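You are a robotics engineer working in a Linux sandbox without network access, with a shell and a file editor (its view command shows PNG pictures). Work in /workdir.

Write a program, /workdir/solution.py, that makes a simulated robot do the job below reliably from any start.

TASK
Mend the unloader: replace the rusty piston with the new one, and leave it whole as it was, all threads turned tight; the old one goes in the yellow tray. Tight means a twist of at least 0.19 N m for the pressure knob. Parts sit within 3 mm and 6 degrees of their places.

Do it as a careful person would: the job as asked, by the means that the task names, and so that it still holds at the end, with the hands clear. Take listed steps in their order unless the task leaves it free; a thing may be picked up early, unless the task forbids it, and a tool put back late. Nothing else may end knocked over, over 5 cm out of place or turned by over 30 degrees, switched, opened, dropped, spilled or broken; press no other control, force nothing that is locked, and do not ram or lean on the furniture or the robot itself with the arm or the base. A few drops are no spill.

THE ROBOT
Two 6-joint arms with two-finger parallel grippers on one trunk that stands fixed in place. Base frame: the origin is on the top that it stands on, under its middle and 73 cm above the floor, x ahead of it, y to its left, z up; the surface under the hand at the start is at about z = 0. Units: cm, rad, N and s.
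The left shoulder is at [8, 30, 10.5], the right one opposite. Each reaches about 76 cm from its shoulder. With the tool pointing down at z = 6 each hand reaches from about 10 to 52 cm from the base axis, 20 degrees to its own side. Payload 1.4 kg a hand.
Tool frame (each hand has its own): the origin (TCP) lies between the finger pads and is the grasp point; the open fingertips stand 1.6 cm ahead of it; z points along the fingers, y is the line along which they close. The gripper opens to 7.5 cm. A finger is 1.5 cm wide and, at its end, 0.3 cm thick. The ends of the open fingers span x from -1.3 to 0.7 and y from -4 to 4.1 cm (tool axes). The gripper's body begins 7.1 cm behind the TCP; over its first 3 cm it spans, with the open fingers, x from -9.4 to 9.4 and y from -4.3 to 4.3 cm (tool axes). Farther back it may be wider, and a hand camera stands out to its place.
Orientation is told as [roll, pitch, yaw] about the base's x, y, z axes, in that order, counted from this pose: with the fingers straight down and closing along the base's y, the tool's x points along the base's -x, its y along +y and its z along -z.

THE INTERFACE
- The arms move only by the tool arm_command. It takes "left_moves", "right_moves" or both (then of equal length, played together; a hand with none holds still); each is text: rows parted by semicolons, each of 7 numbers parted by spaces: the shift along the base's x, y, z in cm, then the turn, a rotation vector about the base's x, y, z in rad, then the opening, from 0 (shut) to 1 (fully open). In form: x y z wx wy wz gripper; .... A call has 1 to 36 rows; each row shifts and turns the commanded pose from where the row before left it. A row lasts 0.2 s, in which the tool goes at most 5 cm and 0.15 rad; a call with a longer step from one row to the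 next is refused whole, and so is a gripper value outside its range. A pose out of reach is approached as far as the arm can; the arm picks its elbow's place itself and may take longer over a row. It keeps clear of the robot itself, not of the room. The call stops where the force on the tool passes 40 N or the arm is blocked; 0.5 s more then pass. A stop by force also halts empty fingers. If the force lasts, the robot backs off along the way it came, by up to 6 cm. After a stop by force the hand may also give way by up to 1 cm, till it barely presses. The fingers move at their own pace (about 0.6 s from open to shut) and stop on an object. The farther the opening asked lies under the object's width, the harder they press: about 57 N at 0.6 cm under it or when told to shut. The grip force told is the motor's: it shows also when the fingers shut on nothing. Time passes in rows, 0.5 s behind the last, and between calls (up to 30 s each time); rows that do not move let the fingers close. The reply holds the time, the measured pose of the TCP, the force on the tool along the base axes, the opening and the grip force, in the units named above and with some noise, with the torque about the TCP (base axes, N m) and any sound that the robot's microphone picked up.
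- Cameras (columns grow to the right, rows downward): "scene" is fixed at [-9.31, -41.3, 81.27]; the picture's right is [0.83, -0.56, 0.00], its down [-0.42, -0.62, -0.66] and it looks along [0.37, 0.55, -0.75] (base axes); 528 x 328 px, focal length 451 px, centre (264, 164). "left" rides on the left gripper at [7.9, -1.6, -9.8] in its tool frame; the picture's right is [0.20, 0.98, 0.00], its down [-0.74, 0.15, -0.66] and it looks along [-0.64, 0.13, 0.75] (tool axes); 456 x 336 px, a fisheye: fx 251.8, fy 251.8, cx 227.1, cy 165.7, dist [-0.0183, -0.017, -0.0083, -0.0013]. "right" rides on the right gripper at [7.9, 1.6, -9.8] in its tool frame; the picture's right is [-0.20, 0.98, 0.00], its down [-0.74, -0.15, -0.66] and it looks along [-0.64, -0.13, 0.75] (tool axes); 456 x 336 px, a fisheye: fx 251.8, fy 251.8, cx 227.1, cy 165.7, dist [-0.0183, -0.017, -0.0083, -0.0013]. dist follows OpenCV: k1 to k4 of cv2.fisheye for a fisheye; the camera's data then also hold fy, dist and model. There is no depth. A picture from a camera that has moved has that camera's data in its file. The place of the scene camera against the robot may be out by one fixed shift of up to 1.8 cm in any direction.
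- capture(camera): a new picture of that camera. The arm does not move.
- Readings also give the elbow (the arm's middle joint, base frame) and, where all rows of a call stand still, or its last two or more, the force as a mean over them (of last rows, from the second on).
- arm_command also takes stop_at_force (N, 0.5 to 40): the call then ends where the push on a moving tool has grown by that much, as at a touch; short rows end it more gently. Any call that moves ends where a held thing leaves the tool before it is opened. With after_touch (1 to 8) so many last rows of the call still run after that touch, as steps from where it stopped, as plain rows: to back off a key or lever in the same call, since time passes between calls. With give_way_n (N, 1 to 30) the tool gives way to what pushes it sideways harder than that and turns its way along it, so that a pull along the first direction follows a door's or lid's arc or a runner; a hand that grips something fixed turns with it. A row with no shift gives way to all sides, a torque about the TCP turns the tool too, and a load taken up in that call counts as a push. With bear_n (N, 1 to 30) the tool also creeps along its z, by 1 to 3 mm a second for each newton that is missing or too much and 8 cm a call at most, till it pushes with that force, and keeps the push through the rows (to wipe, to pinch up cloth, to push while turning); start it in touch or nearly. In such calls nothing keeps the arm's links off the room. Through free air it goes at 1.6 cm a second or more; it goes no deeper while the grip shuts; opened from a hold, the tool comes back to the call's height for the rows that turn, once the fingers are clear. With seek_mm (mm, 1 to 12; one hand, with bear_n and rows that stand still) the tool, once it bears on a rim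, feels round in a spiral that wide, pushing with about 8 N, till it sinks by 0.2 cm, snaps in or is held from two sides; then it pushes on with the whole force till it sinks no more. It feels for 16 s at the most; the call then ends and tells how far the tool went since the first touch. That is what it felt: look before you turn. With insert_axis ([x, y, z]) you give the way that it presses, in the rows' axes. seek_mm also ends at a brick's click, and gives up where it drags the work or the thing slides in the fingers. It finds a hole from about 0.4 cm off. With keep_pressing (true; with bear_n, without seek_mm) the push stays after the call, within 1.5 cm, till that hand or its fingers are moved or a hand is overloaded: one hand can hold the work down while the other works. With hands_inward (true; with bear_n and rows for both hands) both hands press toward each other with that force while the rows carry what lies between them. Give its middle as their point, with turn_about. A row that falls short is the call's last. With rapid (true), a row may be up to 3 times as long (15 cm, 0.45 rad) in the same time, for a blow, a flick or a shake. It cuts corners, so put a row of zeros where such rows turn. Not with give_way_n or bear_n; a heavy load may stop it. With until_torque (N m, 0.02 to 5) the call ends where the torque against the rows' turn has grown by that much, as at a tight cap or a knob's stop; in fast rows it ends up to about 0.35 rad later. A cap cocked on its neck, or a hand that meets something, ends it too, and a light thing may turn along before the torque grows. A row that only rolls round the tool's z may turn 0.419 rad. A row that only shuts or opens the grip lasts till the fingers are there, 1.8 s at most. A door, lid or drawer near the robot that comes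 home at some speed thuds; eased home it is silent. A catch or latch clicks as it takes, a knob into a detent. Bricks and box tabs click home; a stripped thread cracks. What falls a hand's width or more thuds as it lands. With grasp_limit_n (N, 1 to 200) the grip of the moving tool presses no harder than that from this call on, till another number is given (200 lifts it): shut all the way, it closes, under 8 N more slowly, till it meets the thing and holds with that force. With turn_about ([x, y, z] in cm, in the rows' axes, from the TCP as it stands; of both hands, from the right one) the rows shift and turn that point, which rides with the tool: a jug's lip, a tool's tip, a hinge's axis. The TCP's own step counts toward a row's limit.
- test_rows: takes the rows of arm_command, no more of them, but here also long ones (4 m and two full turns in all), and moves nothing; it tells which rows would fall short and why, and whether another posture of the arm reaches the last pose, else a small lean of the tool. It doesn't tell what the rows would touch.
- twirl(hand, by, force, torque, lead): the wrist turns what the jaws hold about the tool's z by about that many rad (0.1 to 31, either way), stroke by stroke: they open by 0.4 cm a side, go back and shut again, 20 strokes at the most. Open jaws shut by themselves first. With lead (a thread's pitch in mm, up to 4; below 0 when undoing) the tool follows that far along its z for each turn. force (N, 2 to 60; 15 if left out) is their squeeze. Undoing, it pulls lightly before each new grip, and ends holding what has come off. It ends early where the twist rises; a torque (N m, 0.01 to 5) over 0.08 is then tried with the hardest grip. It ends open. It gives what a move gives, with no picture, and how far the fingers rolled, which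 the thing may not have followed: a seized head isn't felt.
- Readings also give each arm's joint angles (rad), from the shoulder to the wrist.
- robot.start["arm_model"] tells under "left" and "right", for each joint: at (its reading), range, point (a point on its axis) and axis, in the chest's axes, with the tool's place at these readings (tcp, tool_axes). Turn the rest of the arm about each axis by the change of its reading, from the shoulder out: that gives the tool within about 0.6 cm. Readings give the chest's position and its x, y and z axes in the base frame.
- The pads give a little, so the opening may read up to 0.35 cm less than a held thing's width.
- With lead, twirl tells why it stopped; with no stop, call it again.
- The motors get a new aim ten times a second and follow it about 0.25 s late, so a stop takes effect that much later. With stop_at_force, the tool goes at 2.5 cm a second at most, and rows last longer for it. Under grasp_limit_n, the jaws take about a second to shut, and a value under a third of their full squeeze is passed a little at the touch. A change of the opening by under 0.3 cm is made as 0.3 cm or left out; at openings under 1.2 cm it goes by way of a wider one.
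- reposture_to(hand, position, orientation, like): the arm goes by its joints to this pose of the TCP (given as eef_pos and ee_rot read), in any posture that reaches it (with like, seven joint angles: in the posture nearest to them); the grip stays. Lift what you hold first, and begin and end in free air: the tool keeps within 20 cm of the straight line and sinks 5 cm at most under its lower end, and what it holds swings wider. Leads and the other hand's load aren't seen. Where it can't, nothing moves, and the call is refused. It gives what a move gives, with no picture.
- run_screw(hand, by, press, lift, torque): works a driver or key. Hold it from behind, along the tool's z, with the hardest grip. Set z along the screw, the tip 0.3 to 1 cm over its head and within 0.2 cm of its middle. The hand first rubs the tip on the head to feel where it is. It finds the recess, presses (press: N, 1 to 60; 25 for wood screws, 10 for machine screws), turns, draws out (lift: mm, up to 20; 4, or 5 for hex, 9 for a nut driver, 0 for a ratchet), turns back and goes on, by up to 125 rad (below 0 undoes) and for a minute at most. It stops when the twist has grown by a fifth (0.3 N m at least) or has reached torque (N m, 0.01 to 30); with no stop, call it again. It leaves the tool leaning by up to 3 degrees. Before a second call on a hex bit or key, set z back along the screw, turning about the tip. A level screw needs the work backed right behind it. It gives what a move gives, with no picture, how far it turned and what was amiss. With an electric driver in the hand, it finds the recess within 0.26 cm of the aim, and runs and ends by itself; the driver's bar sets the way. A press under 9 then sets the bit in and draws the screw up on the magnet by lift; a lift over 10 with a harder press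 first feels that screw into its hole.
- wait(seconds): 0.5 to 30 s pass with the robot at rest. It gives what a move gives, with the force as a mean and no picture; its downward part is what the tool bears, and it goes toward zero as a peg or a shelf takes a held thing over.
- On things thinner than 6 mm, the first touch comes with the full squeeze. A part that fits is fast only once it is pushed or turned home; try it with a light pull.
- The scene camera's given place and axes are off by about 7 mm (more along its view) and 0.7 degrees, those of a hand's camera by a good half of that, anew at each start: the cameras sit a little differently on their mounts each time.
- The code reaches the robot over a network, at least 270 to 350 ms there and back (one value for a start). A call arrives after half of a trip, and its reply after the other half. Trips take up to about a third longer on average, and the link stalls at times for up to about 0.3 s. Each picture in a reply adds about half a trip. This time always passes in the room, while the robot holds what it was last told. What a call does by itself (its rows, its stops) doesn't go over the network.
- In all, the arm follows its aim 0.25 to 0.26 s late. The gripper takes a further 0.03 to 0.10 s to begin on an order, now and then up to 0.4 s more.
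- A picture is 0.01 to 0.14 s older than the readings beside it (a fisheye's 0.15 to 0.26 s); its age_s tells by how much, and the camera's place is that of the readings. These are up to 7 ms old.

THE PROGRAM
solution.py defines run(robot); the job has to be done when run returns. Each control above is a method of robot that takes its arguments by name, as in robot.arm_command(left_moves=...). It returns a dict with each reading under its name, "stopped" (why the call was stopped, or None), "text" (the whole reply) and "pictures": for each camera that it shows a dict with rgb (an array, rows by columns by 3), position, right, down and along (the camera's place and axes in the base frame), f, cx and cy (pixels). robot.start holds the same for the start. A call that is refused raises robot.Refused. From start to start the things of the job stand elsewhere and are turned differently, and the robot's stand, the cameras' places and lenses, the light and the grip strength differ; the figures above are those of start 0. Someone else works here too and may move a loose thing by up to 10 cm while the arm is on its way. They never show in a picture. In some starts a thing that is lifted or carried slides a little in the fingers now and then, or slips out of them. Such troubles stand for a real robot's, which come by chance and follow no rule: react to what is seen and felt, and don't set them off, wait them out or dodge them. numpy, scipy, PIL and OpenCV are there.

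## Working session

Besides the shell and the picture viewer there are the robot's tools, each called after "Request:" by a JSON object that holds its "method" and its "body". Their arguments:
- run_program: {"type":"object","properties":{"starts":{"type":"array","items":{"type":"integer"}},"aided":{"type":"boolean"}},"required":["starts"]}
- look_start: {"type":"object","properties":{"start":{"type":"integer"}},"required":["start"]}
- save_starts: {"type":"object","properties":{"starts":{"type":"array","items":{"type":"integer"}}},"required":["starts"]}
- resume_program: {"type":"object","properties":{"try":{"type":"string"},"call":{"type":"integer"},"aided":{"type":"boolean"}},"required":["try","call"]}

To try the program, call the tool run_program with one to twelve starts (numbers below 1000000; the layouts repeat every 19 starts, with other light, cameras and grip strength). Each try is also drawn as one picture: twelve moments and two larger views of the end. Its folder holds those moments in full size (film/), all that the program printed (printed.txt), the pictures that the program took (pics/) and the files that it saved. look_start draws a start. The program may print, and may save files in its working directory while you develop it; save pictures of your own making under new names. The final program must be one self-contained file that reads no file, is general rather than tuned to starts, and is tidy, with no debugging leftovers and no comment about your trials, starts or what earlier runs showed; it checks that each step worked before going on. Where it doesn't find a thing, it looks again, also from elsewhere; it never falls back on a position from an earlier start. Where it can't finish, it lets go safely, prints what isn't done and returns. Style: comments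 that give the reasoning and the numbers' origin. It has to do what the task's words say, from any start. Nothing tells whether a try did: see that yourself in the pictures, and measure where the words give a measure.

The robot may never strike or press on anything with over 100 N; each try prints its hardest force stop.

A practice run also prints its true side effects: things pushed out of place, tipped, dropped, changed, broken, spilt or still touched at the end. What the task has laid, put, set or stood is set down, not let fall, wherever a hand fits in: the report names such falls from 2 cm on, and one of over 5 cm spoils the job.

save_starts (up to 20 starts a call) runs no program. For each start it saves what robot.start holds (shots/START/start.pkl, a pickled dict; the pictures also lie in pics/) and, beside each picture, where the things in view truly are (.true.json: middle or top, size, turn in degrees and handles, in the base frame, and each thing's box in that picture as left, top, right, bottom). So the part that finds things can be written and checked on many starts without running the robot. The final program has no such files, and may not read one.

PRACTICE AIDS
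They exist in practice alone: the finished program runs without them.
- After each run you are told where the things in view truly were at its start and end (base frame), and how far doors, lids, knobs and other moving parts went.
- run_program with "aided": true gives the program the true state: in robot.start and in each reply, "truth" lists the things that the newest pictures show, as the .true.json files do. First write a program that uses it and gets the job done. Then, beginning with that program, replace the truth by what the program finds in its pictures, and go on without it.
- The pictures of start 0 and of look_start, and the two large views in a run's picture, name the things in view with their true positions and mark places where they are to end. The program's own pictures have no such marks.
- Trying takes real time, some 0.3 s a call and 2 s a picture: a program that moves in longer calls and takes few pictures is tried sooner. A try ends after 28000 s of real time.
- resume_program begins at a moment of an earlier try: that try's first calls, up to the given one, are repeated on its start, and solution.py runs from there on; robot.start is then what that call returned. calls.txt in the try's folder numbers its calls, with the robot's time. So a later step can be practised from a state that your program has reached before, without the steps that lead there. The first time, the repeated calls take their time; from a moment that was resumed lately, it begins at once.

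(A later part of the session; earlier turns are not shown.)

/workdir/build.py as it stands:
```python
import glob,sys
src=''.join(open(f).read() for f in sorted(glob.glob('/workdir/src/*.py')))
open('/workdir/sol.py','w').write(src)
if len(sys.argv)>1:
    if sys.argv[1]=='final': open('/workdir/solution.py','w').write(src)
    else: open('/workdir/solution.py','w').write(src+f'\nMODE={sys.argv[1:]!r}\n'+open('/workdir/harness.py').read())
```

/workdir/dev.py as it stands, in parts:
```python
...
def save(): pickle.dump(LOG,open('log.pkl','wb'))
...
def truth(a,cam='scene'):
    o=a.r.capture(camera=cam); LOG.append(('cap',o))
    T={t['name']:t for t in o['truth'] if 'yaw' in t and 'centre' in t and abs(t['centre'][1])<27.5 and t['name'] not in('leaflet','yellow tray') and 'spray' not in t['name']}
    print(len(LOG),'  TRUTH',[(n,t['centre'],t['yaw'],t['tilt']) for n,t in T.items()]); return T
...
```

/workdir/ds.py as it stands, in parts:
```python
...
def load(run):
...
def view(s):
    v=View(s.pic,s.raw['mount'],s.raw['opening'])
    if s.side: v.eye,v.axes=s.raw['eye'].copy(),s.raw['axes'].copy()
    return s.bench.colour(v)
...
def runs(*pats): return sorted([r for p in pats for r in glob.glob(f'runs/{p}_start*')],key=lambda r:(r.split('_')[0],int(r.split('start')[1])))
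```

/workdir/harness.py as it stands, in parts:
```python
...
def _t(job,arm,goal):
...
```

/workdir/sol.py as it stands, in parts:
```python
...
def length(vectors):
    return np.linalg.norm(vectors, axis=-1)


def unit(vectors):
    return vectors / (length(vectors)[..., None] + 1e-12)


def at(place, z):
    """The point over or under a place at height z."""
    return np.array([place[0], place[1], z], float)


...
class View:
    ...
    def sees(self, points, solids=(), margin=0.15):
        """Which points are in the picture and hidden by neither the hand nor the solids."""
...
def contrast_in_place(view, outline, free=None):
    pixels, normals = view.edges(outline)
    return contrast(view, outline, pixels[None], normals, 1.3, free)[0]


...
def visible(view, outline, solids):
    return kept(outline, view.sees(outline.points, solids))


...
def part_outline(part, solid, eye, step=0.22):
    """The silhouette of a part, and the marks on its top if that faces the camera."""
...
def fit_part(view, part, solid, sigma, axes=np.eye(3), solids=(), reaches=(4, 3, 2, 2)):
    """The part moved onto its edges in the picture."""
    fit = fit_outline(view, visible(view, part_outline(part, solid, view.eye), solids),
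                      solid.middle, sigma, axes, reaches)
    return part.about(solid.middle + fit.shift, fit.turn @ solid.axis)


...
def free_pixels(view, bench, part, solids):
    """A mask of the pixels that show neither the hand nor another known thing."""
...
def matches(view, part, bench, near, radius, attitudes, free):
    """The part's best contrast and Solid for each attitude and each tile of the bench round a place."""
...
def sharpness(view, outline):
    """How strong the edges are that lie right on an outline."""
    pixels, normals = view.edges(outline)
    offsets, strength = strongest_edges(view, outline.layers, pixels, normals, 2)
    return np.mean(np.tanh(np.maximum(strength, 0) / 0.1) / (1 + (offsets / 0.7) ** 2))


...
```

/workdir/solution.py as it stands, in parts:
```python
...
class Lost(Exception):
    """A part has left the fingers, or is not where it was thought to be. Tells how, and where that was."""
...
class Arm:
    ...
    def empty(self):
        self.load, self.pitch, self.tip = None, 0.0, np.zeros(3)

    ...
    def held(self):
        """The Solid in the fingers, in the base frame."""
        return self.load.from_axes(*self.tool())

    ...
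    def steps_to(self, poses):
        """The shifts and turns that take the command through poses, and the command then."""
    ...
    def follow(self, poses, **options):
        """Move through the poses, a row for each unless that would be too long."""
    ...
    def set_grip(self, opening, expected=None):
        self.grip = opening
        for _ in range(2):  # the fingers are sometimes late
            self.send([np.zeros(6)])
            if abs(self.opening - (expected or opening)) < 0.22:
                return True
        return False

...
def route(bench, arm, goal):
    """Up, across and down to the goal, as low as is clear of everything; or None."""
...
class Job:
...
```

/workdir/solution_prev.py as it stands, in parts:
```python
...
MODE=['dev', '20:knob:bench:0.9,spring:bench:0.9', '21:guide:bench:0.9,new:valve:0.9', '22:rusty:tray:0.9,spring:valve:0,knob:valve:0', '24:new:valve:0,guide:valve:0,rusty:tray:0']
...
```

View /workdir/v/a.png

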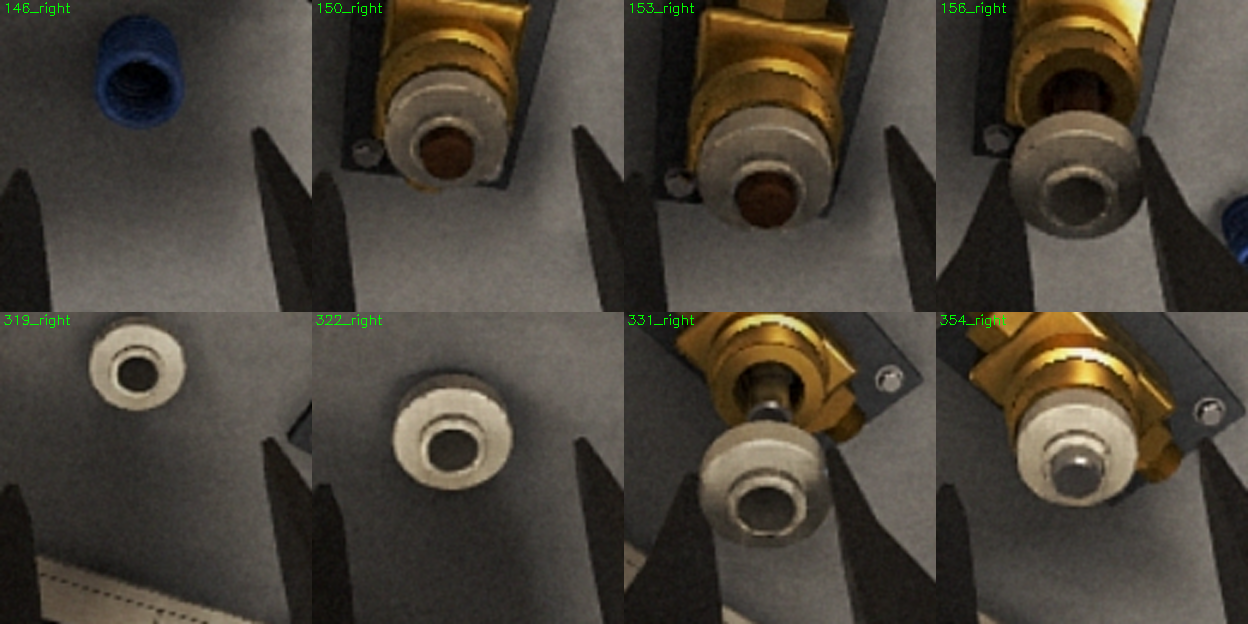

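```bash
cd /workdir && cat ds.py harness.py && ls -d runs/* | sed 's/_start.*//' | uniq -c | tr '\n' ' ' && grep -l -i "guide" t5*.py t6*.py t4*.py
```

```text
"""dataset of logged views"""
import pickle,glob,numpy as np,cv2
import sol
from sol import *
np.set_printoptions(suppress=True,precision=2,linewidth=200)
NAMES={'knob':'pressure knob','spring':'blue spring','guide':'piston guide','rusty piston':'rusty piston','new piston':'new piston'}
class S: pass
def steps(run):
    out=[]
    for l in open(run+'/out.txt'):
        if l.startswith('> '):
            w=l.split(); out.append((int(w[-2][1:]),' '.join(w[1:-2])))
    return out
def load(run):
    D=pickle.load(open(run+'/log.pkl','rb')); st=steps(run); out=[]
    lastb=[v['bench'] for v in D['views'] if v['bench']][-1]
    for v in D['views']:
        name,kw,o=D['log'][v['n']]; s=S(); s.run=run; s.n=v['n']; s.side=v['side']; s.raw=v
        s.step=[x for n,x in st if n<v['n'] and x.split()[0] in('take','take_from_valve','take_from_bench','park','scrap','insert','survey','set_down','recover')][-1]
        s.pic=o['pictures'][v['side'] or 'scene']; s.tool=v['tool']; s.load=v['load'] and Solid(*v['load'])
        s.parts={p.name:p for p in make_parts()}
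        for n,pl,so in v['parts']: s.parts[n].place=pl; s.parts[n].solid=so and s.parts[n].placed(*so)
        b=v['bench'] or lastb; s.bench=Bench(Valve(*b['valve']),list(s.parts.values())); s.bench.tray=b['tray'] and Tray(*b['tray']); s.bench.leaflet=Edge(*b['leaflet'])
        s.truth={}
        if o.get('truth') is not None:
            off=s.bench.valve.foot-D['valve']
            for t in o['truth']:
                for k,n in NAMES.items():
                    if t['name']==n: s.truth[k]=(np.array(t['centre'])+off,t['tilt'],t)
        out.append(s)
    return out
def view(s):
    v=View(s.pic,s.raw['mount'],s.raw['opening'])
    if s.side: v.eye,v.axes=s.raw['eye'].copy(),s.raw['axes'].copy()
    return s.bench.colour(v)
def held(s): p,a=s.tool; return Solid(s.load.sections,p+a@s.load.foot,a@s.load.axis)
def crop(v,P,half=40,scale=4,pts=(),gain=None,text=''):
    u=np.round(v.project(np.array(P,float))).astype(int); M=np.float32([[scale,0,-(u[0]-half)*scale+(scale-1)/2],[0,scale,-(u[1]-half)*scale+(scale-1)/2]])
    im=v.rgb if gain is None else v.rgb*gain
    im=np.ascontiguousarray(np.clip(cv2.warpAffine(im,M,(2*half*scale,)*2,flags=cv2.INTER_CUBIC),0,255).astype(np.uint8))
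    for col,Q in zip([(0,255,0),(255,0,255),(0,255,255)],pts):
        for q in v.project(Q):
            x,y=(M@[q[0],q[1],1]).round().astype(int)
            if 0<=x<im.shape[1] and 0<=y<im.shape[0]: im[y,x]=col; im[y,min(x+1,im.shape[1]-1)]=col
    if text: cv2.putText(im,text,(2,12),0,.4,(255,255,0),1)
    return im
def show(ims,cols,f='v/a.png'):
    h=max(i.shape[0] for i in ims); w=max(i.shape[1] for i in ims); r=-(-len(ims)//cols); o=np.zeros((r*h,cols*w,3),np.uint8)
    for k,i in enumerate(ims): o[k//cols*h:k//cols*h+i.shape[0],k%cols*w:k%cols*w+i.shape[1]]=i
    cv2.imwrite(f,o[...,::-1])
def runs(*pats): return sorted([r for p in pats for r in glob.glob(f'runs/{p}_start*')],key=lambda r:(r.split('_')[0],int(r.split('start')[1])))

# ======================= practice harness (never part of the final file) =======================
import pickle as _pk, contextlib as _cl, traceback as _tb, time as _tm, json as _js
np.set_printoptions(suppress=True,precision=2,linewidth=200)
_NAMES={'knob':'pressure knob','spring':'blue spring','guide':'piston guide','rusty piston':'rusty piston','new piston':'new piston'}
class _H: log=[]; truth={}; seen={}; job=None; t=0; valve=None; views=[]; n=0
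class _Proxy:
    def __init__(s,r,replay=None):
        s.r=r; s.Refused=getattr(r,'Refused',Exception); s.replay=replay or []; s.start=s.replay.pop(0)[2] if replay else r.start
        _H.log.append(('start',{},s.start)); s.note(s.start)
    def note(s,o):
        if o.get('truth') is not None and o.get('pictures'):
            _H.seen={t['name']:t for t in o['truth'] if not(t['name']=='leaflet' and abs(t['centre'][1])>25)}; _H.truth.update(_H.seen)
            if _H.valve is None and 'pressure knob' in _H.seen: _H.valve=at(_H.seen['pressure knob']['centre'],0)
    def __getattr__(s,name):
        def call(**kw):
            o=s.replay.pop(0)[2] if s.replay else getattr(s.r,name)(**kw)
            _H.n+=1; _H.log.append((name,kw,o)); s.note(o); _H.t=o.get('time',_H.t)
            if name=='arm_command':
                k='left' if 'left_moves' in kw else 'right'; rows=kw[k+'_moves'].split(';')
                a=_H.job and [a for a in _H.job.arms if a.side==k][0]
                extra=[x for x in o if 'out of reach' in x or 'sound' in x or 'heard' in x or 'microphone' in x]
                print(f'   #{_H.n} t{o["time"]} {k[0]} n{len(rows)} {o[k+"_eef_pos"]} {o[k+"_ee_rot"]} F{o[k+"_force"]} Tz{o[k+"_wrist_torque"][2]} op{o[k+"_opening"]}',('!! '+str(o['stopped'])) if o['stopped'] else '',('!! '+str([(x,o[x]) for x in extra])) if extra else '')
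            return o
        return call
def _to_world(p): return np.array(p,float)-_H.valve+_H.job.bench.valve.foot
def _true(part,seen=True):
    t=(_H.seen if seen else _H.truth).get(_NAMES[part.name])
    return None if t is None else (_to_world(t['centre']),t['tilt'])
_HH={'new piston':2.2,'rusty piston':2.2,'spring':1.6,'guide':1.05,'knob':3.}
def _mid(p,s): return s.foot+_HH[p.name]*s.axis
def _wrap(cls,name,after=None):
    f=getattr(cls,name)
    def g(*a,**k):
        nm=' '.join(getattr(x,'name',getattr(x,'side',x)) for x in a[1:] if isinstance(x,(Part,Arm,str)))
        if after is None: print(f'> {name} {nm} #{_H.n} t{_H.t}')
        r=f(*a,**k)
        if after: after(r,*a)
        return r
    setattr(cls,name,g)
def _after_look(v,job,*a):
    v.index=_H.n; arm=a[0] if a else None
    _H.views.append(dict(n=_H.n,eye=v.eye.copy(),axes=v.axes.copy(),mount=v.mount,opening=v.opening,side=arm and arm.side,tool=arm and arm.tool(),
        load=arm and arm.load and (arm.load.sections,arm.load.foot,arm.load.axis),
        parts=[(p.name,p.place,p.solid and (p.solid.foot,p.solid.axis)) for p in job.parts],
        bench=job.bench and dict(valve=(job.bench.valve.foot,job.bench.valve.yaw),tray=job.bench.tray and tuple(job.bench.tray),leaflet=tuple(job.bench.leaflet))))
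    if arm is not None and arm.load is not None and _H.valve is not None:
        p=[p for p in job.parts if p.place=='hand'][0]; t=_true(p)
        if t: print(f'  HELD {p.name} #{_H.n} true-believed (tool axes)',(t[0]-_mid(p,arm.held()))@arm.tool()[1],'tilt',t[1],'believed',round(np.degrees(arm.held().tilt),1))
def _after_valve(v,job,arm):
    d=_H.views[-1]; print('  VALVEFIX',v.eye-d['eye']); d['eye']=v.eye.copy(); d['tool']=arm.tool()
def _after_cal(r,job,arm): print('  CAL',arm.side,len(arm.sightings),'of',len(r),'dq',np.degrees(arm.offsets),'shift',arm.shift,'mount',arm.mount[0]-arm.told_mount[0])
def _after_survey(r,job):
    b=job.bench; print('  BENCH valve',b.valve.foot,round(b.valve.yaw,2),'main',job.main.side,'leaflet',b.leaflet.point,b.leaflet.normal,'tray',b.tray and (b.tray.centre,round(np.degrees(b.tray.yaw))))
    if _H.valve is not None:
        L=_H.truth.get('leaflet'); T=_H.truth.get('scrap')
        if L: n=heading(np.radians(L['yaw']+90)); print('  LEAFLET err',round((b.leaflet.point-(_to_world(L['centre'])-9.65*n))@n,1),L['yaw']+90,round(np.degrees(np.arcsin(b.leaflet.normal[1]))))
        if T and b.tray: print('  TRAY err',(b.tray.centre-_to_world(T['top']))[:2],(np.degrees(b.tray.yaw)-T['yaw']+90)%180-90)
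for _n in 'bring take_from_valve take_from_bench park scrap insert unscrew screw_on lower_in wiggle survey rest recover locate locate_tray withdraw make_room restore'.split(): _wrap(Job,_n)
def _after_resight(r,job,view,part,*a):
    t=_true(part) if _H.valve is not None else None
    print('  PART',part.name,f'#{_H.n}',(t[0]-_mid(part,part.solid)) if t else '[0 0 0] unseen','tilt',t and t[1],'believed',round(np.degrees(part.solid.tilt)),'same' if r is True or r is np.True_ else 'CHANGED','at',part.solid.middle)
def _after_locate(r,job,part,*a):
    if r: _after_resight(True,job,None,part)
_wrap(Job,'resight',_after_resight); _wrap(Job,'locate',_after_locate)
_wrap(Job,'look',_after_look); _wrap(Job,'scene',_after_look); _wrap(Job,'look_at_valve',_after_valve); _wrap(Job,'calibrate',_after_cal); _wrap(Job,'survey',_after_survey)
def _log(name,fmt):
    f=globals()[name]
    def g(*a,**k):
        r=f(*a,**k); m=fmt(r,*a,**k)
        if m: print('  '+m)
        return r
    globals()[name]=g
_log('plan_grasp',lambda r,b,arms,p,s,direct=False: None if direct else f'GRASP {p.name} '+('None' if r is None else f'{r.arm.side} spin {wrapped(r.yaw-r.arm.bearing(s.middle)):.2f} pitch {r.pitch} op {r.opening:.1f}'))
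_log('parking_pose',lambda r,b,arm,p,arms: f'SPOT {p.name} {r and (r.point,round(r.spin,2))} pitch {arm.pitch:.2f}')
_log('find_load',lambda r,v,p,s,ax: length(r.middle-s.middle)>.33 and f'SLID {p.name} #{_H.n} {(r.middle-s.middle)@ax}')
_log('find_in_valve',lambda r,v,p,b,*a: f'INVALVE {p.name} #{_H.n} {r[0]:.2f} {r[1] and r[1].foot-b.valve.foot}')
_log('find_part',lambda r,v,p,b,near,radius,**k: (r[1] is not None or 'fallen' not in k) and f'FOUND {p.name} #{_H.n} r{radius} {r[0]:.2f} {r[1] and (r[1].middle,round(np.degrees(r[1].tilt)))}')
# deliberate drops: drop=<part>:<goal>:<tilt>
_travel=Job.travel
import os as _os
_START=int(_os.getcwd().split('start')[-1]) if 'start' in _os.getcwd() else -1
for _m in list(MODE):
    if _m.startswith(f'{_START}:'): MODE+=['drop='+x for x in _m.split(':',1)[1].split(',')]
def _t(job,arm,goal):
    _travel(job,arm,goal)
    for m in list(MODE):
        if m.startswith('drop=') and arm.load is not None:
            name,g,tilt=m[5:].split(':'); part,goal_=job.steps[0]
            if part.name.split()[0]==name and g==goal_:
                MODE.remove(m); print('  DROP',m); rng=np.random.default_rng(_H.n); pose=arm.pose()
                if float(tilt):
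                    if g=='valve': pose=pose._replace(point=pose.point+7*unit(at(arm.base,0)-at(pose.point,0))); job.straight(arm,pose,2.5)
                    for _ in range(30):
                        yaw=rng.uniform(-1.6,1.6); p=Pose(at(pose.point,5 if g=='valve' else 4),yaw,-float(tilt)*rng.choice([-1,1])*heading(arm.bearing(pose.point)+yaw+np.pi/2))
                        if arm.slack(p)>.05 and job.bench.clearance(arm.skin(p,7))>.8 and route(job.bench,arm,p): _travel(job,arm,p); break
                place=arm.held().middle; arm.empty(); arm.set_grip(part.opening); raise Lost("was dropped on purpose",place)
Job.travel=_t
_bring=Job.bring
def _b(job,part,goal):
    _bring(job,part,goal)
    m=f'drop={part.name.split()[0]}:steal:0'
    if goal=='valve' and m in MODE:
        MODE.remove(m); print('  DROP',m); seated=part.solid; _bring(job,part,'bench'); part.place,part.solid='valve',seated
Job.bring=_b
_init=Job.__init__
def _i(s,r): _H.job=None; _init(s,r); _H.job=s
Job.__init__=_i
_run=run
def run(robot):
    replay=None
    for m in MODE:
        if m.startswith('replay='): f,n=m[7:].split(':'); replay=_pk.load(open(f'/workdir/{f}/log.pkl','rb'))['log'][:int(n)+1]
    with open('out.txt','w',buffering=1) as h, _cl.redirect_stdout(h):
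        t0=_tm.process_time()
        try: _run(_Proxy(robot,replay)); print('END')
        except Exception: print('CRASH',_tb.format_exc())
        finally:
            print('cpu',round(_tm.process_time()-t0),'t',_H.t,'calls',_H.n)
            _pk.dump(dict(log=_H.log,views=_H.views,valve=_H.valve),open('log.pkl','wb'))
    print([l.strip()[:150] for l in open('out.txt') if not l.startswith((' ','>'))][-3:])
      1 runs/002       1 runs/003       1 runs/004       1 runs/005       1 runs/006       1 runs/007       1 runs/008       1 runs/009       1 runs/010       1 runs/011       4 runs/012       1 runs/013       1 runs/014       1 runs/015       1 runs/016       1 runs/017       1 runs/018       2 runs/019       2 runs/020      12 runs/021       1 runs/022       2 runs/023       4 runs/024       1 runs/027       1 runs/028       4 runs/029       8 runs/030       8 runs/031       8 runs/032       1 runs/033       1 runs/034       8 runs/035      12 runs/036      12 runs/037      12 runs/038       8 runs/039       1 runs/040      12 runs/041      12 runs/042      12 runs/043      12 runs/044 t57.py
t40.py
t46.py
```

```bash
cd /workdir && cat > t70.py <<'E'
from ds import *
import pickle
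out=[]
for r in runs('035','036','037','039','041','042'):
    try: L=load(r)
    except Exception as e: print(r,e); continue
    for s in L:
        g=s.parts['guide']
        if s.side and 'guide' in s.step and 'guide' in s.truth and (g.place=='bench' and g.solid is not None or g.place=='hand'):
            out.append(s)
print(len(out))
import collections
print(collections.Counter((s.parts['guide'].place,round(s.truth['guide'][1]/10)*10) for s in out))
print(out[0].truth['guide'][2])
for s in out:
    if s.truth['guide'][1]>100: print(s.run,s.n,s.step,s.truth['guide'][:2])
pickle.dump(out,open('guideviews.pkl','wb'))
E
time python t70.py
```

```text
654
Counter({('hand', 0): 376, ('bench', 0): 260, ('hand', 50): 9, ('bench', 50): 6, ('hand', 70): 1, ('hand', 60): 1, ('hand', 40): 1})
{'name': 'piston guide', 'centre': [34.5, 7.0, 9.2], 'size': [3.0, 3.0, 2.1], 'yaw': -90.0, 'tilt': 0, 'foot_top_z': [8.1, 10.2]}
real	0m4.943s
user	0m2.076s
sys	0m1.549s
```

```bash
cd /workdir && cat > t71.py <<'E'
from ds import *
import pickle
out=pickle.load(open('guideviews.pkl','rb'))
rows=[]
for s in out:
    g=s.parts['guide']
    if g.place!='bench' or s.truth['guide'][1]>3: continue
    v=view(s); free=free_pixels(v,s.bench,g,())
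    c=s.truth['guide'][0]; d=length(v.eye-c)
    if not v.sees(c[None])[0]: continue
    r=[]
    for tilt in (0,np.pi):
        found=sorted(matches(v,g,s.bench,at(c,0),1.0,[(tilt,0.0)],free),key=lambda m:-m[0])
        if not found: r+=[0,0]; continue
        so=fit_part(v,g,found[0][1],[0.3,0.3,0.15,1e-3,1e-3,1e-3],reaches=(3,2,2))
        o=part_outline(g,so,v.eye)
        r+=[contrast_in_place(v,o,free),sharpness(v,visible(v,o,()))]
    el=np.degrees(np.arccos(unit(v.eye-c)[2]))
    rows.append([d,el,*r])
R=np.array(rows); np.save('t71.npy',R)
for lo,hi in ((0,13.5),(13.5,17),(17,22),(22,40)):
    Q=R[(R[:,0]>=lo)&(R[:,0]<hi)&(R[:,2]>0)]
    if len(Q): print(lo,hi,len(Q),'angle',np.percentile(Q[:,1],[5,50,95]),'contrast ratio wrong/right',np.percentile(Q[:,4]/Q[:,2],[0,5,50,95,100]),'sharp',np.percentile(Q[:,5]/Q[:,3],[0,5,50,95,100]))
E
time python t71.py
```

```text
0 13.5 20 angle [33.64 35.31 38.35] contrast ratio wrong/right [0.72 0.78 0.83 0.88 0.89] sharp [0.51 0.61 0.71 0.77 0.81]
13.5 17 108 angle [29.11 32.61 37.52] contrast ratio wrong/right [0.75 0.79 0.88 0.96 1.06] sharp [0.58 0.64 0.74 0.88 1.04]
17 22 132 angle [22.71 24.49 26.08] contrast ratio wrong/right [0.86 0.92 0.98 1.03 1.06] sharp [0.51 0.56 0.63 0.83 0.92]
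real	0m17.349s
user	0m17.116s
sys	0m0.492s
```

```bash
cd /workdir && python - <<'E'
s=open('harness.py').read()
s=s.replace("Job.travel=_t\n",'''Job.travel=_t
# let go on the move: RANDOM=<n> picks n of the 8 steps
_RNG=np.random.default_rng(_START+1000); _WHEN=set()
for _m in MODE:
    if _m.startswith('RANDOM='): _WHEN=set(_RNG.choice(8,int(_m[7:]),replace=False)+1)
def _t2(job,arm,goal):
    if arm.load is None or len(job.steps) not in _WHEN or arm.other.out: return _t(job,arm,goal)
    poses=route(job.bench,arm,goal)
    if poses is None: return _t(job,arm,goal)
    _WHEN.discard(len(job.steps)); part=[p for p in job.parts if p.place=='hand'][0]
    k=int(_RNG.integers(0,len(poses))); print('  DROP moving',part.name,job.steps[0][1],k,'of',len(poses))
    load=arm.load; moves=arm.moves
    def opened(rows):
        key=f'{arm.side}_moves'; return {key:';'.join(' '.join(f'{x:.5f}' for x in [*r,(part.width+1.0)/7.5 if i>=min(k,len(rows)-1) else 0]) for i,r in enumerate(rows))}
    arm.moves=opened
    steps,aim=arm.steps_to(poses[:k+2])
    try: arm.follow(poses[:k+2][:36])
    finally: del arm.moves
    place=arm.held().middle; arm.empty(); arm.set_grip(part.width+1.0); raise Lost("was dropped on purpose",place)
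Job.travel=_t2
''')
open('harness.py','w').write(s)
E
python build.py dev RANDOM=3; cat anom.py
```

```text
import sys,re,glob,numpy as np
for d in sys.argv[1:]:
    step='';cnt={};last='';out=[];nw=0
    for l in open(d+'/out.txt'):
        l=l.rstrip()
        if l.startswith('> ') and l.split()[1] in('take_from_valve','take_from_bench','park','scrap','insert','recover'): step=l.replace('_from','')
        if l.startswith('> wiggle'): nw+=1
        m=re.search(r'\[([^\]]*)\]',l)
        if l.startswith('  HELD'):
            v=np.array(m.group(1).split(),float); t=float(l.split('tilt')[1].split()[0])
            if abs(v).max()>.4 or abs(t-float(l.split()[-1]))>6: out.append(step[2:28]+' | '+l.replace('true-believed (tool axes)',''))
        if l.startswith('  PART'):
            v=np.array(m.group(1).split(),float)
            if 'CHANGED' in l or abs(v).max()>1.2 or ('unseen' not in l and abs(float(l.split('tilt')[1].split()[0])-float(l.split('believed')[1].split()[0]))>12): out.append(step[2:28]+' | '+l)
        if l.startswith('  VALVEFIX'):
            v=np.array(m.group(1).split(),float)
            if abs(v).max()>.3: out.append(step[2:28]+' | '+l)
        if l.startswith(('  SLID','  DROP','> recover','Stopped','CRASH')) or (l.startswith('  GRASP') and 'pitch 0.0' not in l): out.append(step[2:28]+' | '+l)
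        if l.startswith('> insert') or l.startswith('> take') or l.startswith('> park'): cnt[l.split()[1][:4]]=cnt.get(l.split()[1][:4],0)+1
        if l.startswith('  INVALVE') and float(l.split('#')[1].split()[1])<.4: out.append(l)
        if l.startswith('cpu'): last=l
        if '!!' in l: out.append(step[2:28]+' | '+l[:22]+l[l.index('F['):][:150])
        if l.startswith('  LEAFLET') and abs(float(l.split()[2]))>1: out.append(l)
        if l.startswith('  TRAY') and abs(np.array(m.group(1).split(),float)).max()>.9: out.append(l)
        if l.startswith('  CAL') and l.split()[2]!=l.split()[4]: out.append(l[:20])
    print(d,'wiggles',nw,cnt,last); print('\n'.join('   '+o for o in out)) if out else 0
```

Request:
{"method": "run_program", "body": {"starts": [207,208,209,210,211,212,213,214], "aided": true}}

```text
start 207: the program ran to its end; ended at 793 s after 378 calls; force stops 0; side effects: none; picture: runs/045_start207/film.png
truly, at the start (base frame, cm): new piston middle [25.0, -9.2, 2.2], turned 63.0 degrees; pressure knob middle [29.5, -3.0, 7.4], turned -90.0 degrees; scrap top [32.8, 14.8, 0.4], turned -148.0 degrees; green spray tip middle [37.3, 26.5, 2.1], turned -90.0 degrees; red spray tip middle [32.9, 26.5, 2.1], turned -90.0 degrees; nozzle cone middle [30.5, -33.0, 3.4], turned -90.0 degrees; black spray tip middle [28.5, 26.5, 2.1], turned -90.0 degrees; rotor middle [33.5, -41.0, 1.9], turned -90.0 degrees; white spray tip middle [24.1, 26.5, 2.1], turned -90.0 degrees; yellow tray middle [32.8, 14.8, 1.1], turned -148.0 degrees; control panel middle [32.0, 46.5, 2.3], turned -90.0 degrees; gauze filter middle [24.5, -41.0, 1.3], turned -90.0 degrees; yellow spray tip middle [19.7, 26.5, 2.1], turned -90.0 degrees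; hour meter middle [18.5, 34.0, 1.3], turned -102.0 degrees; leaflet middle [57.9, 46.5, 13.3], turned -90.0 degrees; nozzle inlet body middle [30.5, -52.0, 2.2], turned -90.0 degrees
truly, at the end (base frame, cm): new piston middle [29.5, -3.0, 5.2], turned 121.0 degrees; piston guide middle [45.9, -15.0, 1.3], turned -148.0 degrees; blue spring middle [38.6, -10.2, 1.6], turned -116.0 degrees; pressure knob middle [19.1, -3.0, 3.0], turned 35.0 degrees; rusty piston middle [32.1, 12.9, 2.6], turned -47.0 degrees; scrap top [32.9, 14.8, 0.4], turned -149.0 degrees; hour meter middle [18.5, 34.0, 1.3], turned -102.0 degrees; yellow spray tip middle [19.7, 26.5, 2.1], turned -90.0 degrees; nozzle cone middle [30.5, -33.0, 3.4], turned -90.0 degrees; white spray tip middle [24.1, 26.5, 2.1], turned -90.0 degrees; black spray tip middle [28.5, 26.5, 2.1], turned -90.0 degrees; gauze filter middle [24.5, -41.0, 1.3], turned -90.0 degrees; pressure gauge middle [18.3, 42.0, 1.4], turned -65.0 degrees; red spray tip middle [32.9, 26.5, 2.1], turned -90.0 degrees; rotor middle [33.5, -41.0, 1.9], turned -90.0 degrees; soap knob middle [18.8, 48.9, 0.9], turned -130.0 degrees
['Stopped: no hand can get at the guide. Not done: guide to the valve, spring to the valve, knob to the valve.', 'END', 'cpu 249 t 793.1 calls 378']

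start 208: the program ran to its end; ended at 744 s after 474 calls; force stops 0; side effects: none; picture: runs/045_start208/film.png
truly, at the start (base frame, cm): new piston middle [32.8, -9.6, 2.2], turned 102.0 degrees; pressure knob middle [34.5, 2.0, 7.4], turned -90.0 degrees; scrap top [22.3, -2.6, 0.4], turned -93.0 degrees; red spray tip middle [37.9, 31.5, 2.1], turned -90.0 degrees; green spray tip middle [42.3, 31.5, 2.1], turned -90.0 degrees; nozzle cone middle [35.5, -28.0, 3.4], turned -90.0 degrees; black spray tip middle [33.5, 31.5, 2.1], turned -90.0 degrees; rotor middle [38.5, -36.0, 1.9], turned -90.0 degrees; white spray tip middle [29.1, 31.5, 2.1], turned -90.0 degrees; gauze filter middle [29.5, -36.0, 1.3], turned -90.0 degrees; yellow spray tip middle [24.7, 31.5, 2.1], turned -90.0 degrees; nozzle inlet body middle [35.5, -47.0, 2.2], turned -90.0 degrees; hour meter middle [23.5, 39.0, 1.3], turned -102.0 degrees; control panel middle [37.0, 51.5, 2.3], turned -90.0 degrees; pressure gauge middle [23.3, 47.0, 1.4], turned -65.0 degrees; leaflet middle [57.6, 6.9, 13.3], turned -94.0 degrees
truly, at the end (base frame, cm): pressure knob middle [34.5, 2.0, 7.4], turned 93.0 degrees; rusty piston middle [22.3, -2.7, 2.6], turned -164.0 degrees; scrap top [22.3, -2.6, 0.4], turned -93.0 degrees; yellow spray tip middle [24.7, 31.5, 2.1], turned -90.0 degrees; white spray tip middle [29.1, 31.5, 2.1], turned -90.0 degrees; hour meter middle [23.5, 39.0, 1.3], turned -102.0 degrees; gauze filter middle [29.5, -36.0, 1.3], turned -90.0 degrees; black spray tip middle [33.5, 31.5, 2.1], turned -90.0 degrees; pressure gauge middle [23.3, 47.0, 1.4], turned -65.0 degrees; nozzle cone middle [35.5, -28.0, 3.4], turned -90.0 degrees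; red spray tip middle [37.9, 31.5, 2.1], turned -90.0 degrees; rotor middle [38.5, -36.0, 1.9], turned -90.0 degrees; nozzle inlet body middle [35.5, -47.0, 2.2], turned -90.0 degrees; green spray tip middle [42.3, 31.5, 2.1], turned -90.0 degrees; soap knob middle [23.8, 53.9, 0.9], turned -130.0 degrees; control panel middle [37.0, 51.5, 2.3], turned -90.0 degrees
['Done: the new piston is in the valve and the rusty one in the tray.', 'END', 'cpu 64 t 743.6 calls 474']

start 209: the program ran to its end; ended at 1240 s after 367 calls; force stops 0; side effects: none; picture: runs/045_start209/film.png
truly, at the start (base frame, cm): new piston middle [38.5, 5.2, 2.2], turned -63.0 degrees; pressure knob middle [29.5, 2.0, 7.4], turned -90.0 degrees; scrap top [16.3, -1.6, 0.4], turned 167.0 degrees; green spray tip middle [37.3, 31.5, 2.1], turned -90.0 degrees; red spray tip middle [32.9, 31.5, 2.1], turned -90.0 degrees; nozzle cone middle [30.5, -28.0, 3.4], turned -90.0 degrees; rotor middle [33.5, -36.0, 1.9], turned -90.0 degrees; black spray tip middle [28.5, 31.5, 2.1], turned -90.0 degrees; white spray tip middle [24.1, 31.5, 2.1], turned -90.0 degrees; gauze filter middle [24.5, -36.0, 1.3], turned -90.0 degrees; yellow spray tip middle [19.7, 31.5, 2.1], turned -90.0 degrees; nozzle inlet body middle [30.5, -47.0, 2.2], turned -90.0 degrees; control panel middle [32.0, 51.5, 2.3], turned -90.0 degrees; leaflet middle [57.9, -47.0, 13.3], turned -90.0 degrees; hour meter middle [18.5, 39.0, 1.3], turned -102.0 degrees; leaflet middle [57.9, 51.5, 13.3], turned -90.0 degrees
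truly, at the end (base frame, cm): new piston middle [29.5, 2.0, 5.2], turned -76.0 degrees; piston guide middle [41.0, 21.9, 1.5], turned -108.0 degrees; blue spring middle [25.3, 11.1, 1.3], turned -15.0 degrees; pressure knob middle [29.5, 13.8, 3.0], turned 44.0 degrees; rusty piston middle [15.9, -1.5, 2.6], turned -112.0 degrees; scrap top [16.3, -1.6, 0.4], turned 167.0 degrees; yellow spray tip middle [19.7, 31.5, 2.1], turned -90.0 degrees; white spray tip middle [24.1, 31.5, 2.1], turned -90.0 degrees; black spray tip middle [28.5, 31.5, 2.1], turned -90.0 degrees; hour meter middle [18.5, 39.0, 1.3], turned -102.0 degrees; red spray tip middle [32.9, 31.5, 2.1], turned -90.0 degrees; pressure gauge middle [18.3, 47.0, 1.4], turned -65.0 degrees; green spray tip middle [37.3, 31.5, 2.1], turned -90.0 degrees; yellow tray middle [16.3, -1.6, 1.1], turned 167.0 degrees; control panel middle [32.0, 51.5, 2.3], turned -90.0 degrees; soap knob middle [18.8, 53.9, 0.9], turned -130.0 degrees
['Stopped: the guide does not get to the valve. Not done: guide to the valve, spring to the valve, knob to the valve.', 'END', 'cpu 681 t 1141.8 calls 367']

start 210: the program ran to its end; ended at 8104 s after 1501 calls; force stops 0; side effects: none; picture: runs/045_start210/film.png
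truly, at the start (base frame, cm): new piston middle [26.3, -2.5, 2.2], turned 46.0 degrees; pressure knob middle [34.5, 2.0, 7.4], turned -90.0 degrees; scrap top [34.5, -13.8, 0.4], turned -59.0 degrees; red spray tip middle [37.9, 31.5, 2.1], turned -90.0 degrees; green spray tip middle [42.3, 31.5, 2.1], turned -90.0 degrees; nozzle cone middle [35.5, -28.0, 3.4], turned -90.0 degrees; black spray tip middle [33.5, 31.5, 2.1], turned -90.0 degrees; rotor middle [38.5, -36.0, 1.9], turned -90.0 degrees; white spray tip middle [29.1, 31.5, 2.1], turned -90.0 degrees; gauze filter middle [29.5, -36.0, 1.3], turned -90.0 degrees; yellow spray tip middle [24.7, 31.5, 2.1], turned -90.0 degrees; yellow tray middle [34.5, -13.8, 1.1], turned -59.0 degrees; nozzle inlet body middle [35.5, -47.0, 2.2], turned -90.0 degrees; hour meter middle [23.5, 39.0, 1.3], turned -102.0 degrees; control panel middle [37.0, 51.5, 2.3], turned -90.0 degrees; pressure gauge middle [23.3, 47.0, 1.4], turned -65.0 degrees
truly, at the end (base frame, cm): new piston middle [34.5, 2.0, 5.2], turned 59.0 degrees; piston guide middle [6.0, -0.5, 1.5], turned 131.0 degrees; blue spring middle [39.2, 13.9, 1.6], turned -72.0 degrees; pressure knob middle [25.0, 10.8, 2.3], turned 8.0 degrees; rusty piston middle [34.9, -14.0, 2.6], turned -66.0 degrees; scrap top [34.5, -13.8, 0.4], turned -59.0 degrees; yellow spray tip middle [24.7, 31.5, 2.1], turned -90.0 degrees; white spray tip middle [29.1, 31.5, 2.1], turned -90.0 degrees; hour meter middle [23.5, 39.0, 1.3], turned -102.0 degrees; gauze filter middle [29.5, -36.0, 1.3], turned -90.0 degrees; black spray tip middle [33.5, 31.5, 2.1], turned -90.0 degrees; nozzle cone middle [35.5, -28.0, 3.4], turned -90.0 degrees; red spray tip middle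 [37.9, 31.5, 2.1], turned -90.0 degrees; rotor middle [38.5, -36.0, 1.9], turned -90.0 degrees; green spray tip middle [42.3, 31.5, 2.1], turned -90.0 degrees; nozzle inlet body middle [35.5, -47.0, 2.2], turned -90.0 degrees
['Stopped: the guide does not get to the valve. Not done: guide to the valve, spring to the valve, knob to the valve.', 'END', 'cpu 5564 t 8103.6 calls 1501']

start 211: the program ran to its end; ended at 1543 s after 641 calls; force stops 1, the hardest at 43 N; side effects: none; picture: runs/045_start211/film.png
truly, at the start (base frame, cm): new piston middle [19.6, 20.4, 2.2], turned 55.0 degrees; pressure knob middle [34.5, 7.0, 7.4], turned -90.0 degrees; scrap top [24.4, -5.8, 0.4], turned -85.0 degrees; rotor middle [38.5, -31.0, 1.9], turned -90.0 degrees; red spray tip middle [37.9, 36.5, 2.1], turned -90.0 degrees; green spray tip middle [42.3, 36.5, 2.1], turned -90.0 degrees; nozzle cone middle [35.5, -23.0, 3.4], turned -90.0 degrees; black spray tip middle [33.5, 36.5, 2.1], turned -90.0 degrees; gauze filter middle [29.5, -31.0, 1.3], turned -90.0 degrees; white spray tip middle [29.1, 36.5, 2.1], turned -90.0 degrees; nozzle inlet body middle [35.5, -42.0, 2.2], turned -90.0 degrees; yellow spray tip middle [24.7, 36.5, 2.1], turned -90.0 degrees; hour meter middle [23.5, 44.0, 1.3], turned -102.0 degrees; leaflet middle [62.9, -42.0, 13.3], turned -90.0 degrees; control panel middle [37.0, 56.5, 2.3], turned -90.0 degrees; leaflet middle [57.5, 6.8, 13.3], turned -86.0 degrees
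truly, at the end (base frame, cm): new piston middle [34.5, 7.0, 5.2], turned 162.0 degrees; piston guide middle [16.5, 7.2, 1.1], turned -83.0 degrees; pressure knob middle [37.0, 22.8, 3.0], turned 1.0 degrees; rusty piston middle [24.5, -5.8, 2.6], turned -110.0 degrees; scrap top [24.4, -5.8, 0.4], turned -85.0 degrees; yellow spray tip middle [24.7, 36.5, 2.1], turned -90.0 degrees; white spray tip middle [29.1, 36.5, 2.1], turned -90.0 degrees; gauze filter middle [29.5, -31.0, 1.3], turned -90.0 degrees; black spray tip middle [33.5, 36.5, 2.1], turned -90.0 degrees; hour meter middle [23.5, 44.0, 1.3], turned -102.0 degrees; nozzle cone middle [35.5, -23.0, 3.4], turned -90.0 degrees; red spray tip middle [37.9, 36.5, 2.1], turned -90.0 degrees; nozzle inlet body middle [35.5, -42.0, 2.2], turned -90.0 degrees; rotor middle [38.5, -31.0, 1.9], turned -90.0 degrees; pressure gauge middle [23.3, 52.0, 1.4], turned -65.0 degrees; green spray tip middle [42.3, 36.5, 2.1], turned -90.0 degrees
['Stopped: there is no free spot for the guide. Not done: guide to the valve, spring to the valve, knob to the valve.', 'END', 'cpu 581 t 1543.2 calls 641']

start 212: the program ran to its end; ended at 3998 s after 2847 calls; force stops 0; side effects: none; picture: runs/045_start212/film.png
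truly, at the start (base frame, cm): new piston middle [29.6, -9.5, 2.2], turned 134.0 degrees; pressure knob middle [34.5, 2.0, 7.4], turned -90.0 degrees; scrap top [19.3, 7.3, 0.4], turned 152.0 degrees; red spray tip middle [37.9, 31.5, 2.1], turned -90.0 degrees; green spray tip middle [42.3, 31.5, 2.1], turned -90.0 degrees; black spray tip middle [33.5, 31.5, 2.1], turned -90.0 degrees; nozzle cone middle [35.5, -28.0, 3.4], turned -90.0 degrees; rotor middle [38.5, -36.0, 1.9], turned -90.0 degrees; white spray tip middle [29.1, 31.5, 2.1], turned -90.0 degrees; gauze filter middle [29.5, -36.0, 1.3], turned -90.0 degrees; yellow spray tip middle [24.7, 31.5, 2.1], turned -90.0 degrees; hour meter middle [23.5, 39.0, 1.3], turned -102.0 degrees; nozzle inlet body middle [35.5, -47.0, 2.2], turned -90.0 degrees; control panel middle [37.0, 51.5, 2.3], turned -90.0 degrees; pressure gauge middle [23.3, 47.0, 1.4], turned -65.0 degrees; leaflet middle [52.3, 7.2, 13.3], turned -90.0 degrees
truly, at the end (base frame, cm): new piston middle [17.6, -6.0, 2.2], turned 128.0 degrees; piston guide middle [28.7, 18.2, 1.1], turned -100.0 degrees; blue spring middle [25.4, -2.5, 1.6], turned -122.0 degrees; pressure knob middle [34.8, 13.8, 3.0], turned 5.0 degrees; rusty piston middle [34.5, 2.0, 5.2], turned -89.0 degrees; scrap top [19.3, 7.3, 0.4], turned 152.0 degrees; yellow spray tip middle [24.7, 31.5, 2.1], turned -90.0 degrees; white spray tip middle [29.1, 31.5, 2.1], turned -90.0 degrees; hour meter middle [23.5, 39.0, 1.3], turned -102.0 degrees; gauze filter middle [29.5, -36.0, 1.3], turned -90.0 degrees; black spray tip middle [33.5, 31.5, 2.1], turned -90.0 degrees; nozzle cone middle [35.5, -28.0, 3.4], turned -90.0 degrees; pressure gauge middle [23.3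, 47.0, 1.4], turned -65.0 degrees; red spray tip middle [37.9, 31.5, 2.1], turned -90.0 degrees; rotor middle [38.5, -36.0, 1.9], turned -90.0 degrees; green spray tip middle [42.3, 31.5, 2.1], turned -90.0 degrees
['Stopped: the new piston does not get to the valve. Not done: new piston to the valve, guide to the valve, spring to the valve, knob to the valve.', 'END', 'cpu 209 t 3997.4 calls 2847']

start 213: the program ran to its end; ended at 967 s after 512 calls; force stops 0; side effects: none; picture: runs/045_start213/film.png
truly, at the start (base frame, cm): new piston middle [40.4, 13.9, 2.2], turned -53.0 degrees; pressure knob middle [34.5, -3.0, 7.4], turned -90.0 degrees; scrap top [22.7, -19.6, 0.4], turned -128.0 degrees; red spray tip middle [37.9, 26.5, 2.1], turned -90.0 degrees; green spray tip middle [42.3, 26.5, 2.1], turned -90.0 degrees; nozzle cone middle [35.5, -33.0, 3.4], turned -90.0 degrees; black spray tip middle [33.5, 26.5, 2.1], turned -90.0 degrees; white spray tip middle [29.1, 26.5, 2.1], turned -90.0 degrees; rotor middle [38.5, -41.0, 1.9], turned -90.0 degrees; yellow spray tip middle [24.7, 26.5, 2.1], turned -90.0 degrees; gauze filter middle [29.5, -41.0, 1.3], turned -90.0 degrees; control panel middle [37.0, 46.5, 2.3], turned -90.0 degrees; hour meter middle [23.5, 34.0, 1.3], turned -102.0 degrees; pressure gauge middle [23.3, 42.0, 1.4], turned -65.0 degrees; yellow tray middle [22.7, -19.6, 1.1], turned -128.0 degrees; nozzle inlet body middle [35.5, -52.0, 2.2], turned -90.0 degrees
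truly, at the end (base frame, cm): new piston middle [34.5, -3.0, 5.2], turned -58.0 degrees; piston guide middle [34.5, -3.0, 5.9], turned -92.0 degrees; blue spring middle [34.5, -3.0, 8.1], turned -150.0 degrees; pressure knob middle [34.5, -3.0, 7.4], turned -75.0 degrees; rusty piston middle [22.9, -20.1, 2.6], turned -42.0 degrees; scrap top [22.7, -19.6, 0.4], turned -128.0 degrees; hour meter middle [23.5, 34.0, 1.3], turned -102.0 degrees; yellow spray tip middle [24.7, 26.5, 2.1], turned -90.0 degrees; white spray tip middle [29.1, 26.5, 2.1], turned -90.0 degrees; pressure gauge middle [23.3, 42.0, 1.4], turned -65.0 degrees; gauze filter middle [29.5, -41.0, 1.3], turned -90.0 degrees; nozzle cone middle [35.5, -33.0, 3.4], turned -90.0 degrees; black spray tip middle [33.5, 26.5, 2.1], turned -90.0 degrees; yellow tray middle [22.7, -19.6, 1.1], turned -128.0 degrees; soap knob middle [23.8, 48.9, 0.9], turned -130.0 degrees; red spray tip middle [37.9, 26.5, 2.1], turned -90.0 degrees
['Done: the new piston is in the valve and the rusty one in the tray.', 'END', 'cpu 177 t 966.9 calls 512']

start 214: the program ran to its end; ended at 579 s after 319 calls; force stops 0; side effects: none; picture: runs/045_start214/film.png
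truly, at the start (base frame, cm): new piston middle [23.0, 24.1, 2.2], turned -2.0 degrees; pressure knob middle [19.5, 12.0, 7.4], turned -90.0 degrees; scrap top [17.2, -4.7, 0.4], turned -97.0 degrees; green spray tip middle [27.3, 41.5, 2.1], turned -90.0 degrees; leaflet middle [47.9, -37.0, 13.3], turned -90.0 degrees; red spray tip middle [22.9, 41.5, 2.1], turned -90.0 degrees; rotor middle [23.5, -26.0, 1.9], turned -90.0 degrees; leaflet middle [38.5, 13.0, 13.3], turned -91.0 degrees; black spray tip middle [18.5, 41.5, 2.1], turned -90.0 degrees; nozzle cone middle [20.5, -18.0, 3.4], turned -90.0 degrees; white spray tip middle [14.1, 41.5, 2.1], turned -90.0 degrees; nozzle inlet body middle [20.5, -37.0, 2.2], turned -90.0 degrees; yellow tray middle [17.2, -4.7, 1.1], turned -97.0 degrees; hour meter middle [8.5, 49.0, 1.3], turned -102.0 degrees; control panel middle [22.0, 61.5, 2.3], turned -90.0 degrees; leaflet middle [47.9, 61.5, 13.3], turned -90.0 degrees
truly, at the end (base frame, cm): new piston middle [26.6, 26.1, 0.8], turned -71.0 degrees; piston guide middle [16.9, 34.0, 1.1], turned -169.0 degrees; blue spring middle [18.3, 23.4, 1.6], turned -78.0 degrees; pressure knob middle [8.4, 5.6, 3.0], turned 106.0 degrees; rusty piston middle [17.6, -4.8, 2.6], turned -103.0 degrees; scrap top [17.2, -4.7, 0.4], turned -97.0 degrees; black spray tip middle [18.5, 41.5, 2.1], turned -90.0 degrees; white spray tip middle [14.1, 41.5, 2.1], turned -90.0 degrees; red spray tip middle [22.9, 41.5, 2.1], turned -90.0 degrees; yellow spray tip middle [9.7, 41.5, 2.1], turned -90.0 degrees; green spray tip middle [27.3, 41.5, 2.1], turned -90.0 degrees; nozzle inlet body middle [20.5, -37.0, 2.2], turned -90.0 degrees; rotor middle [23.5, -26.0, 1.9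], turned -90.0 degrees; gauze filter middle [14.5, -26.0, 1.3], turned -90.0 degrees; nozzle cone middle [20.5, -18.0, 3.4], turned -90.0 degrees; pressure gauge middle [8.3, 57.0, 1.4], turned -65.0 degrees
['Stopped: no hand can get at the new piston. Not done: new piston to the valve, guide to the valve, spring to the valve, knob to the valve.', 'END', 'cpu 142 t 578.7 calls 319']
```

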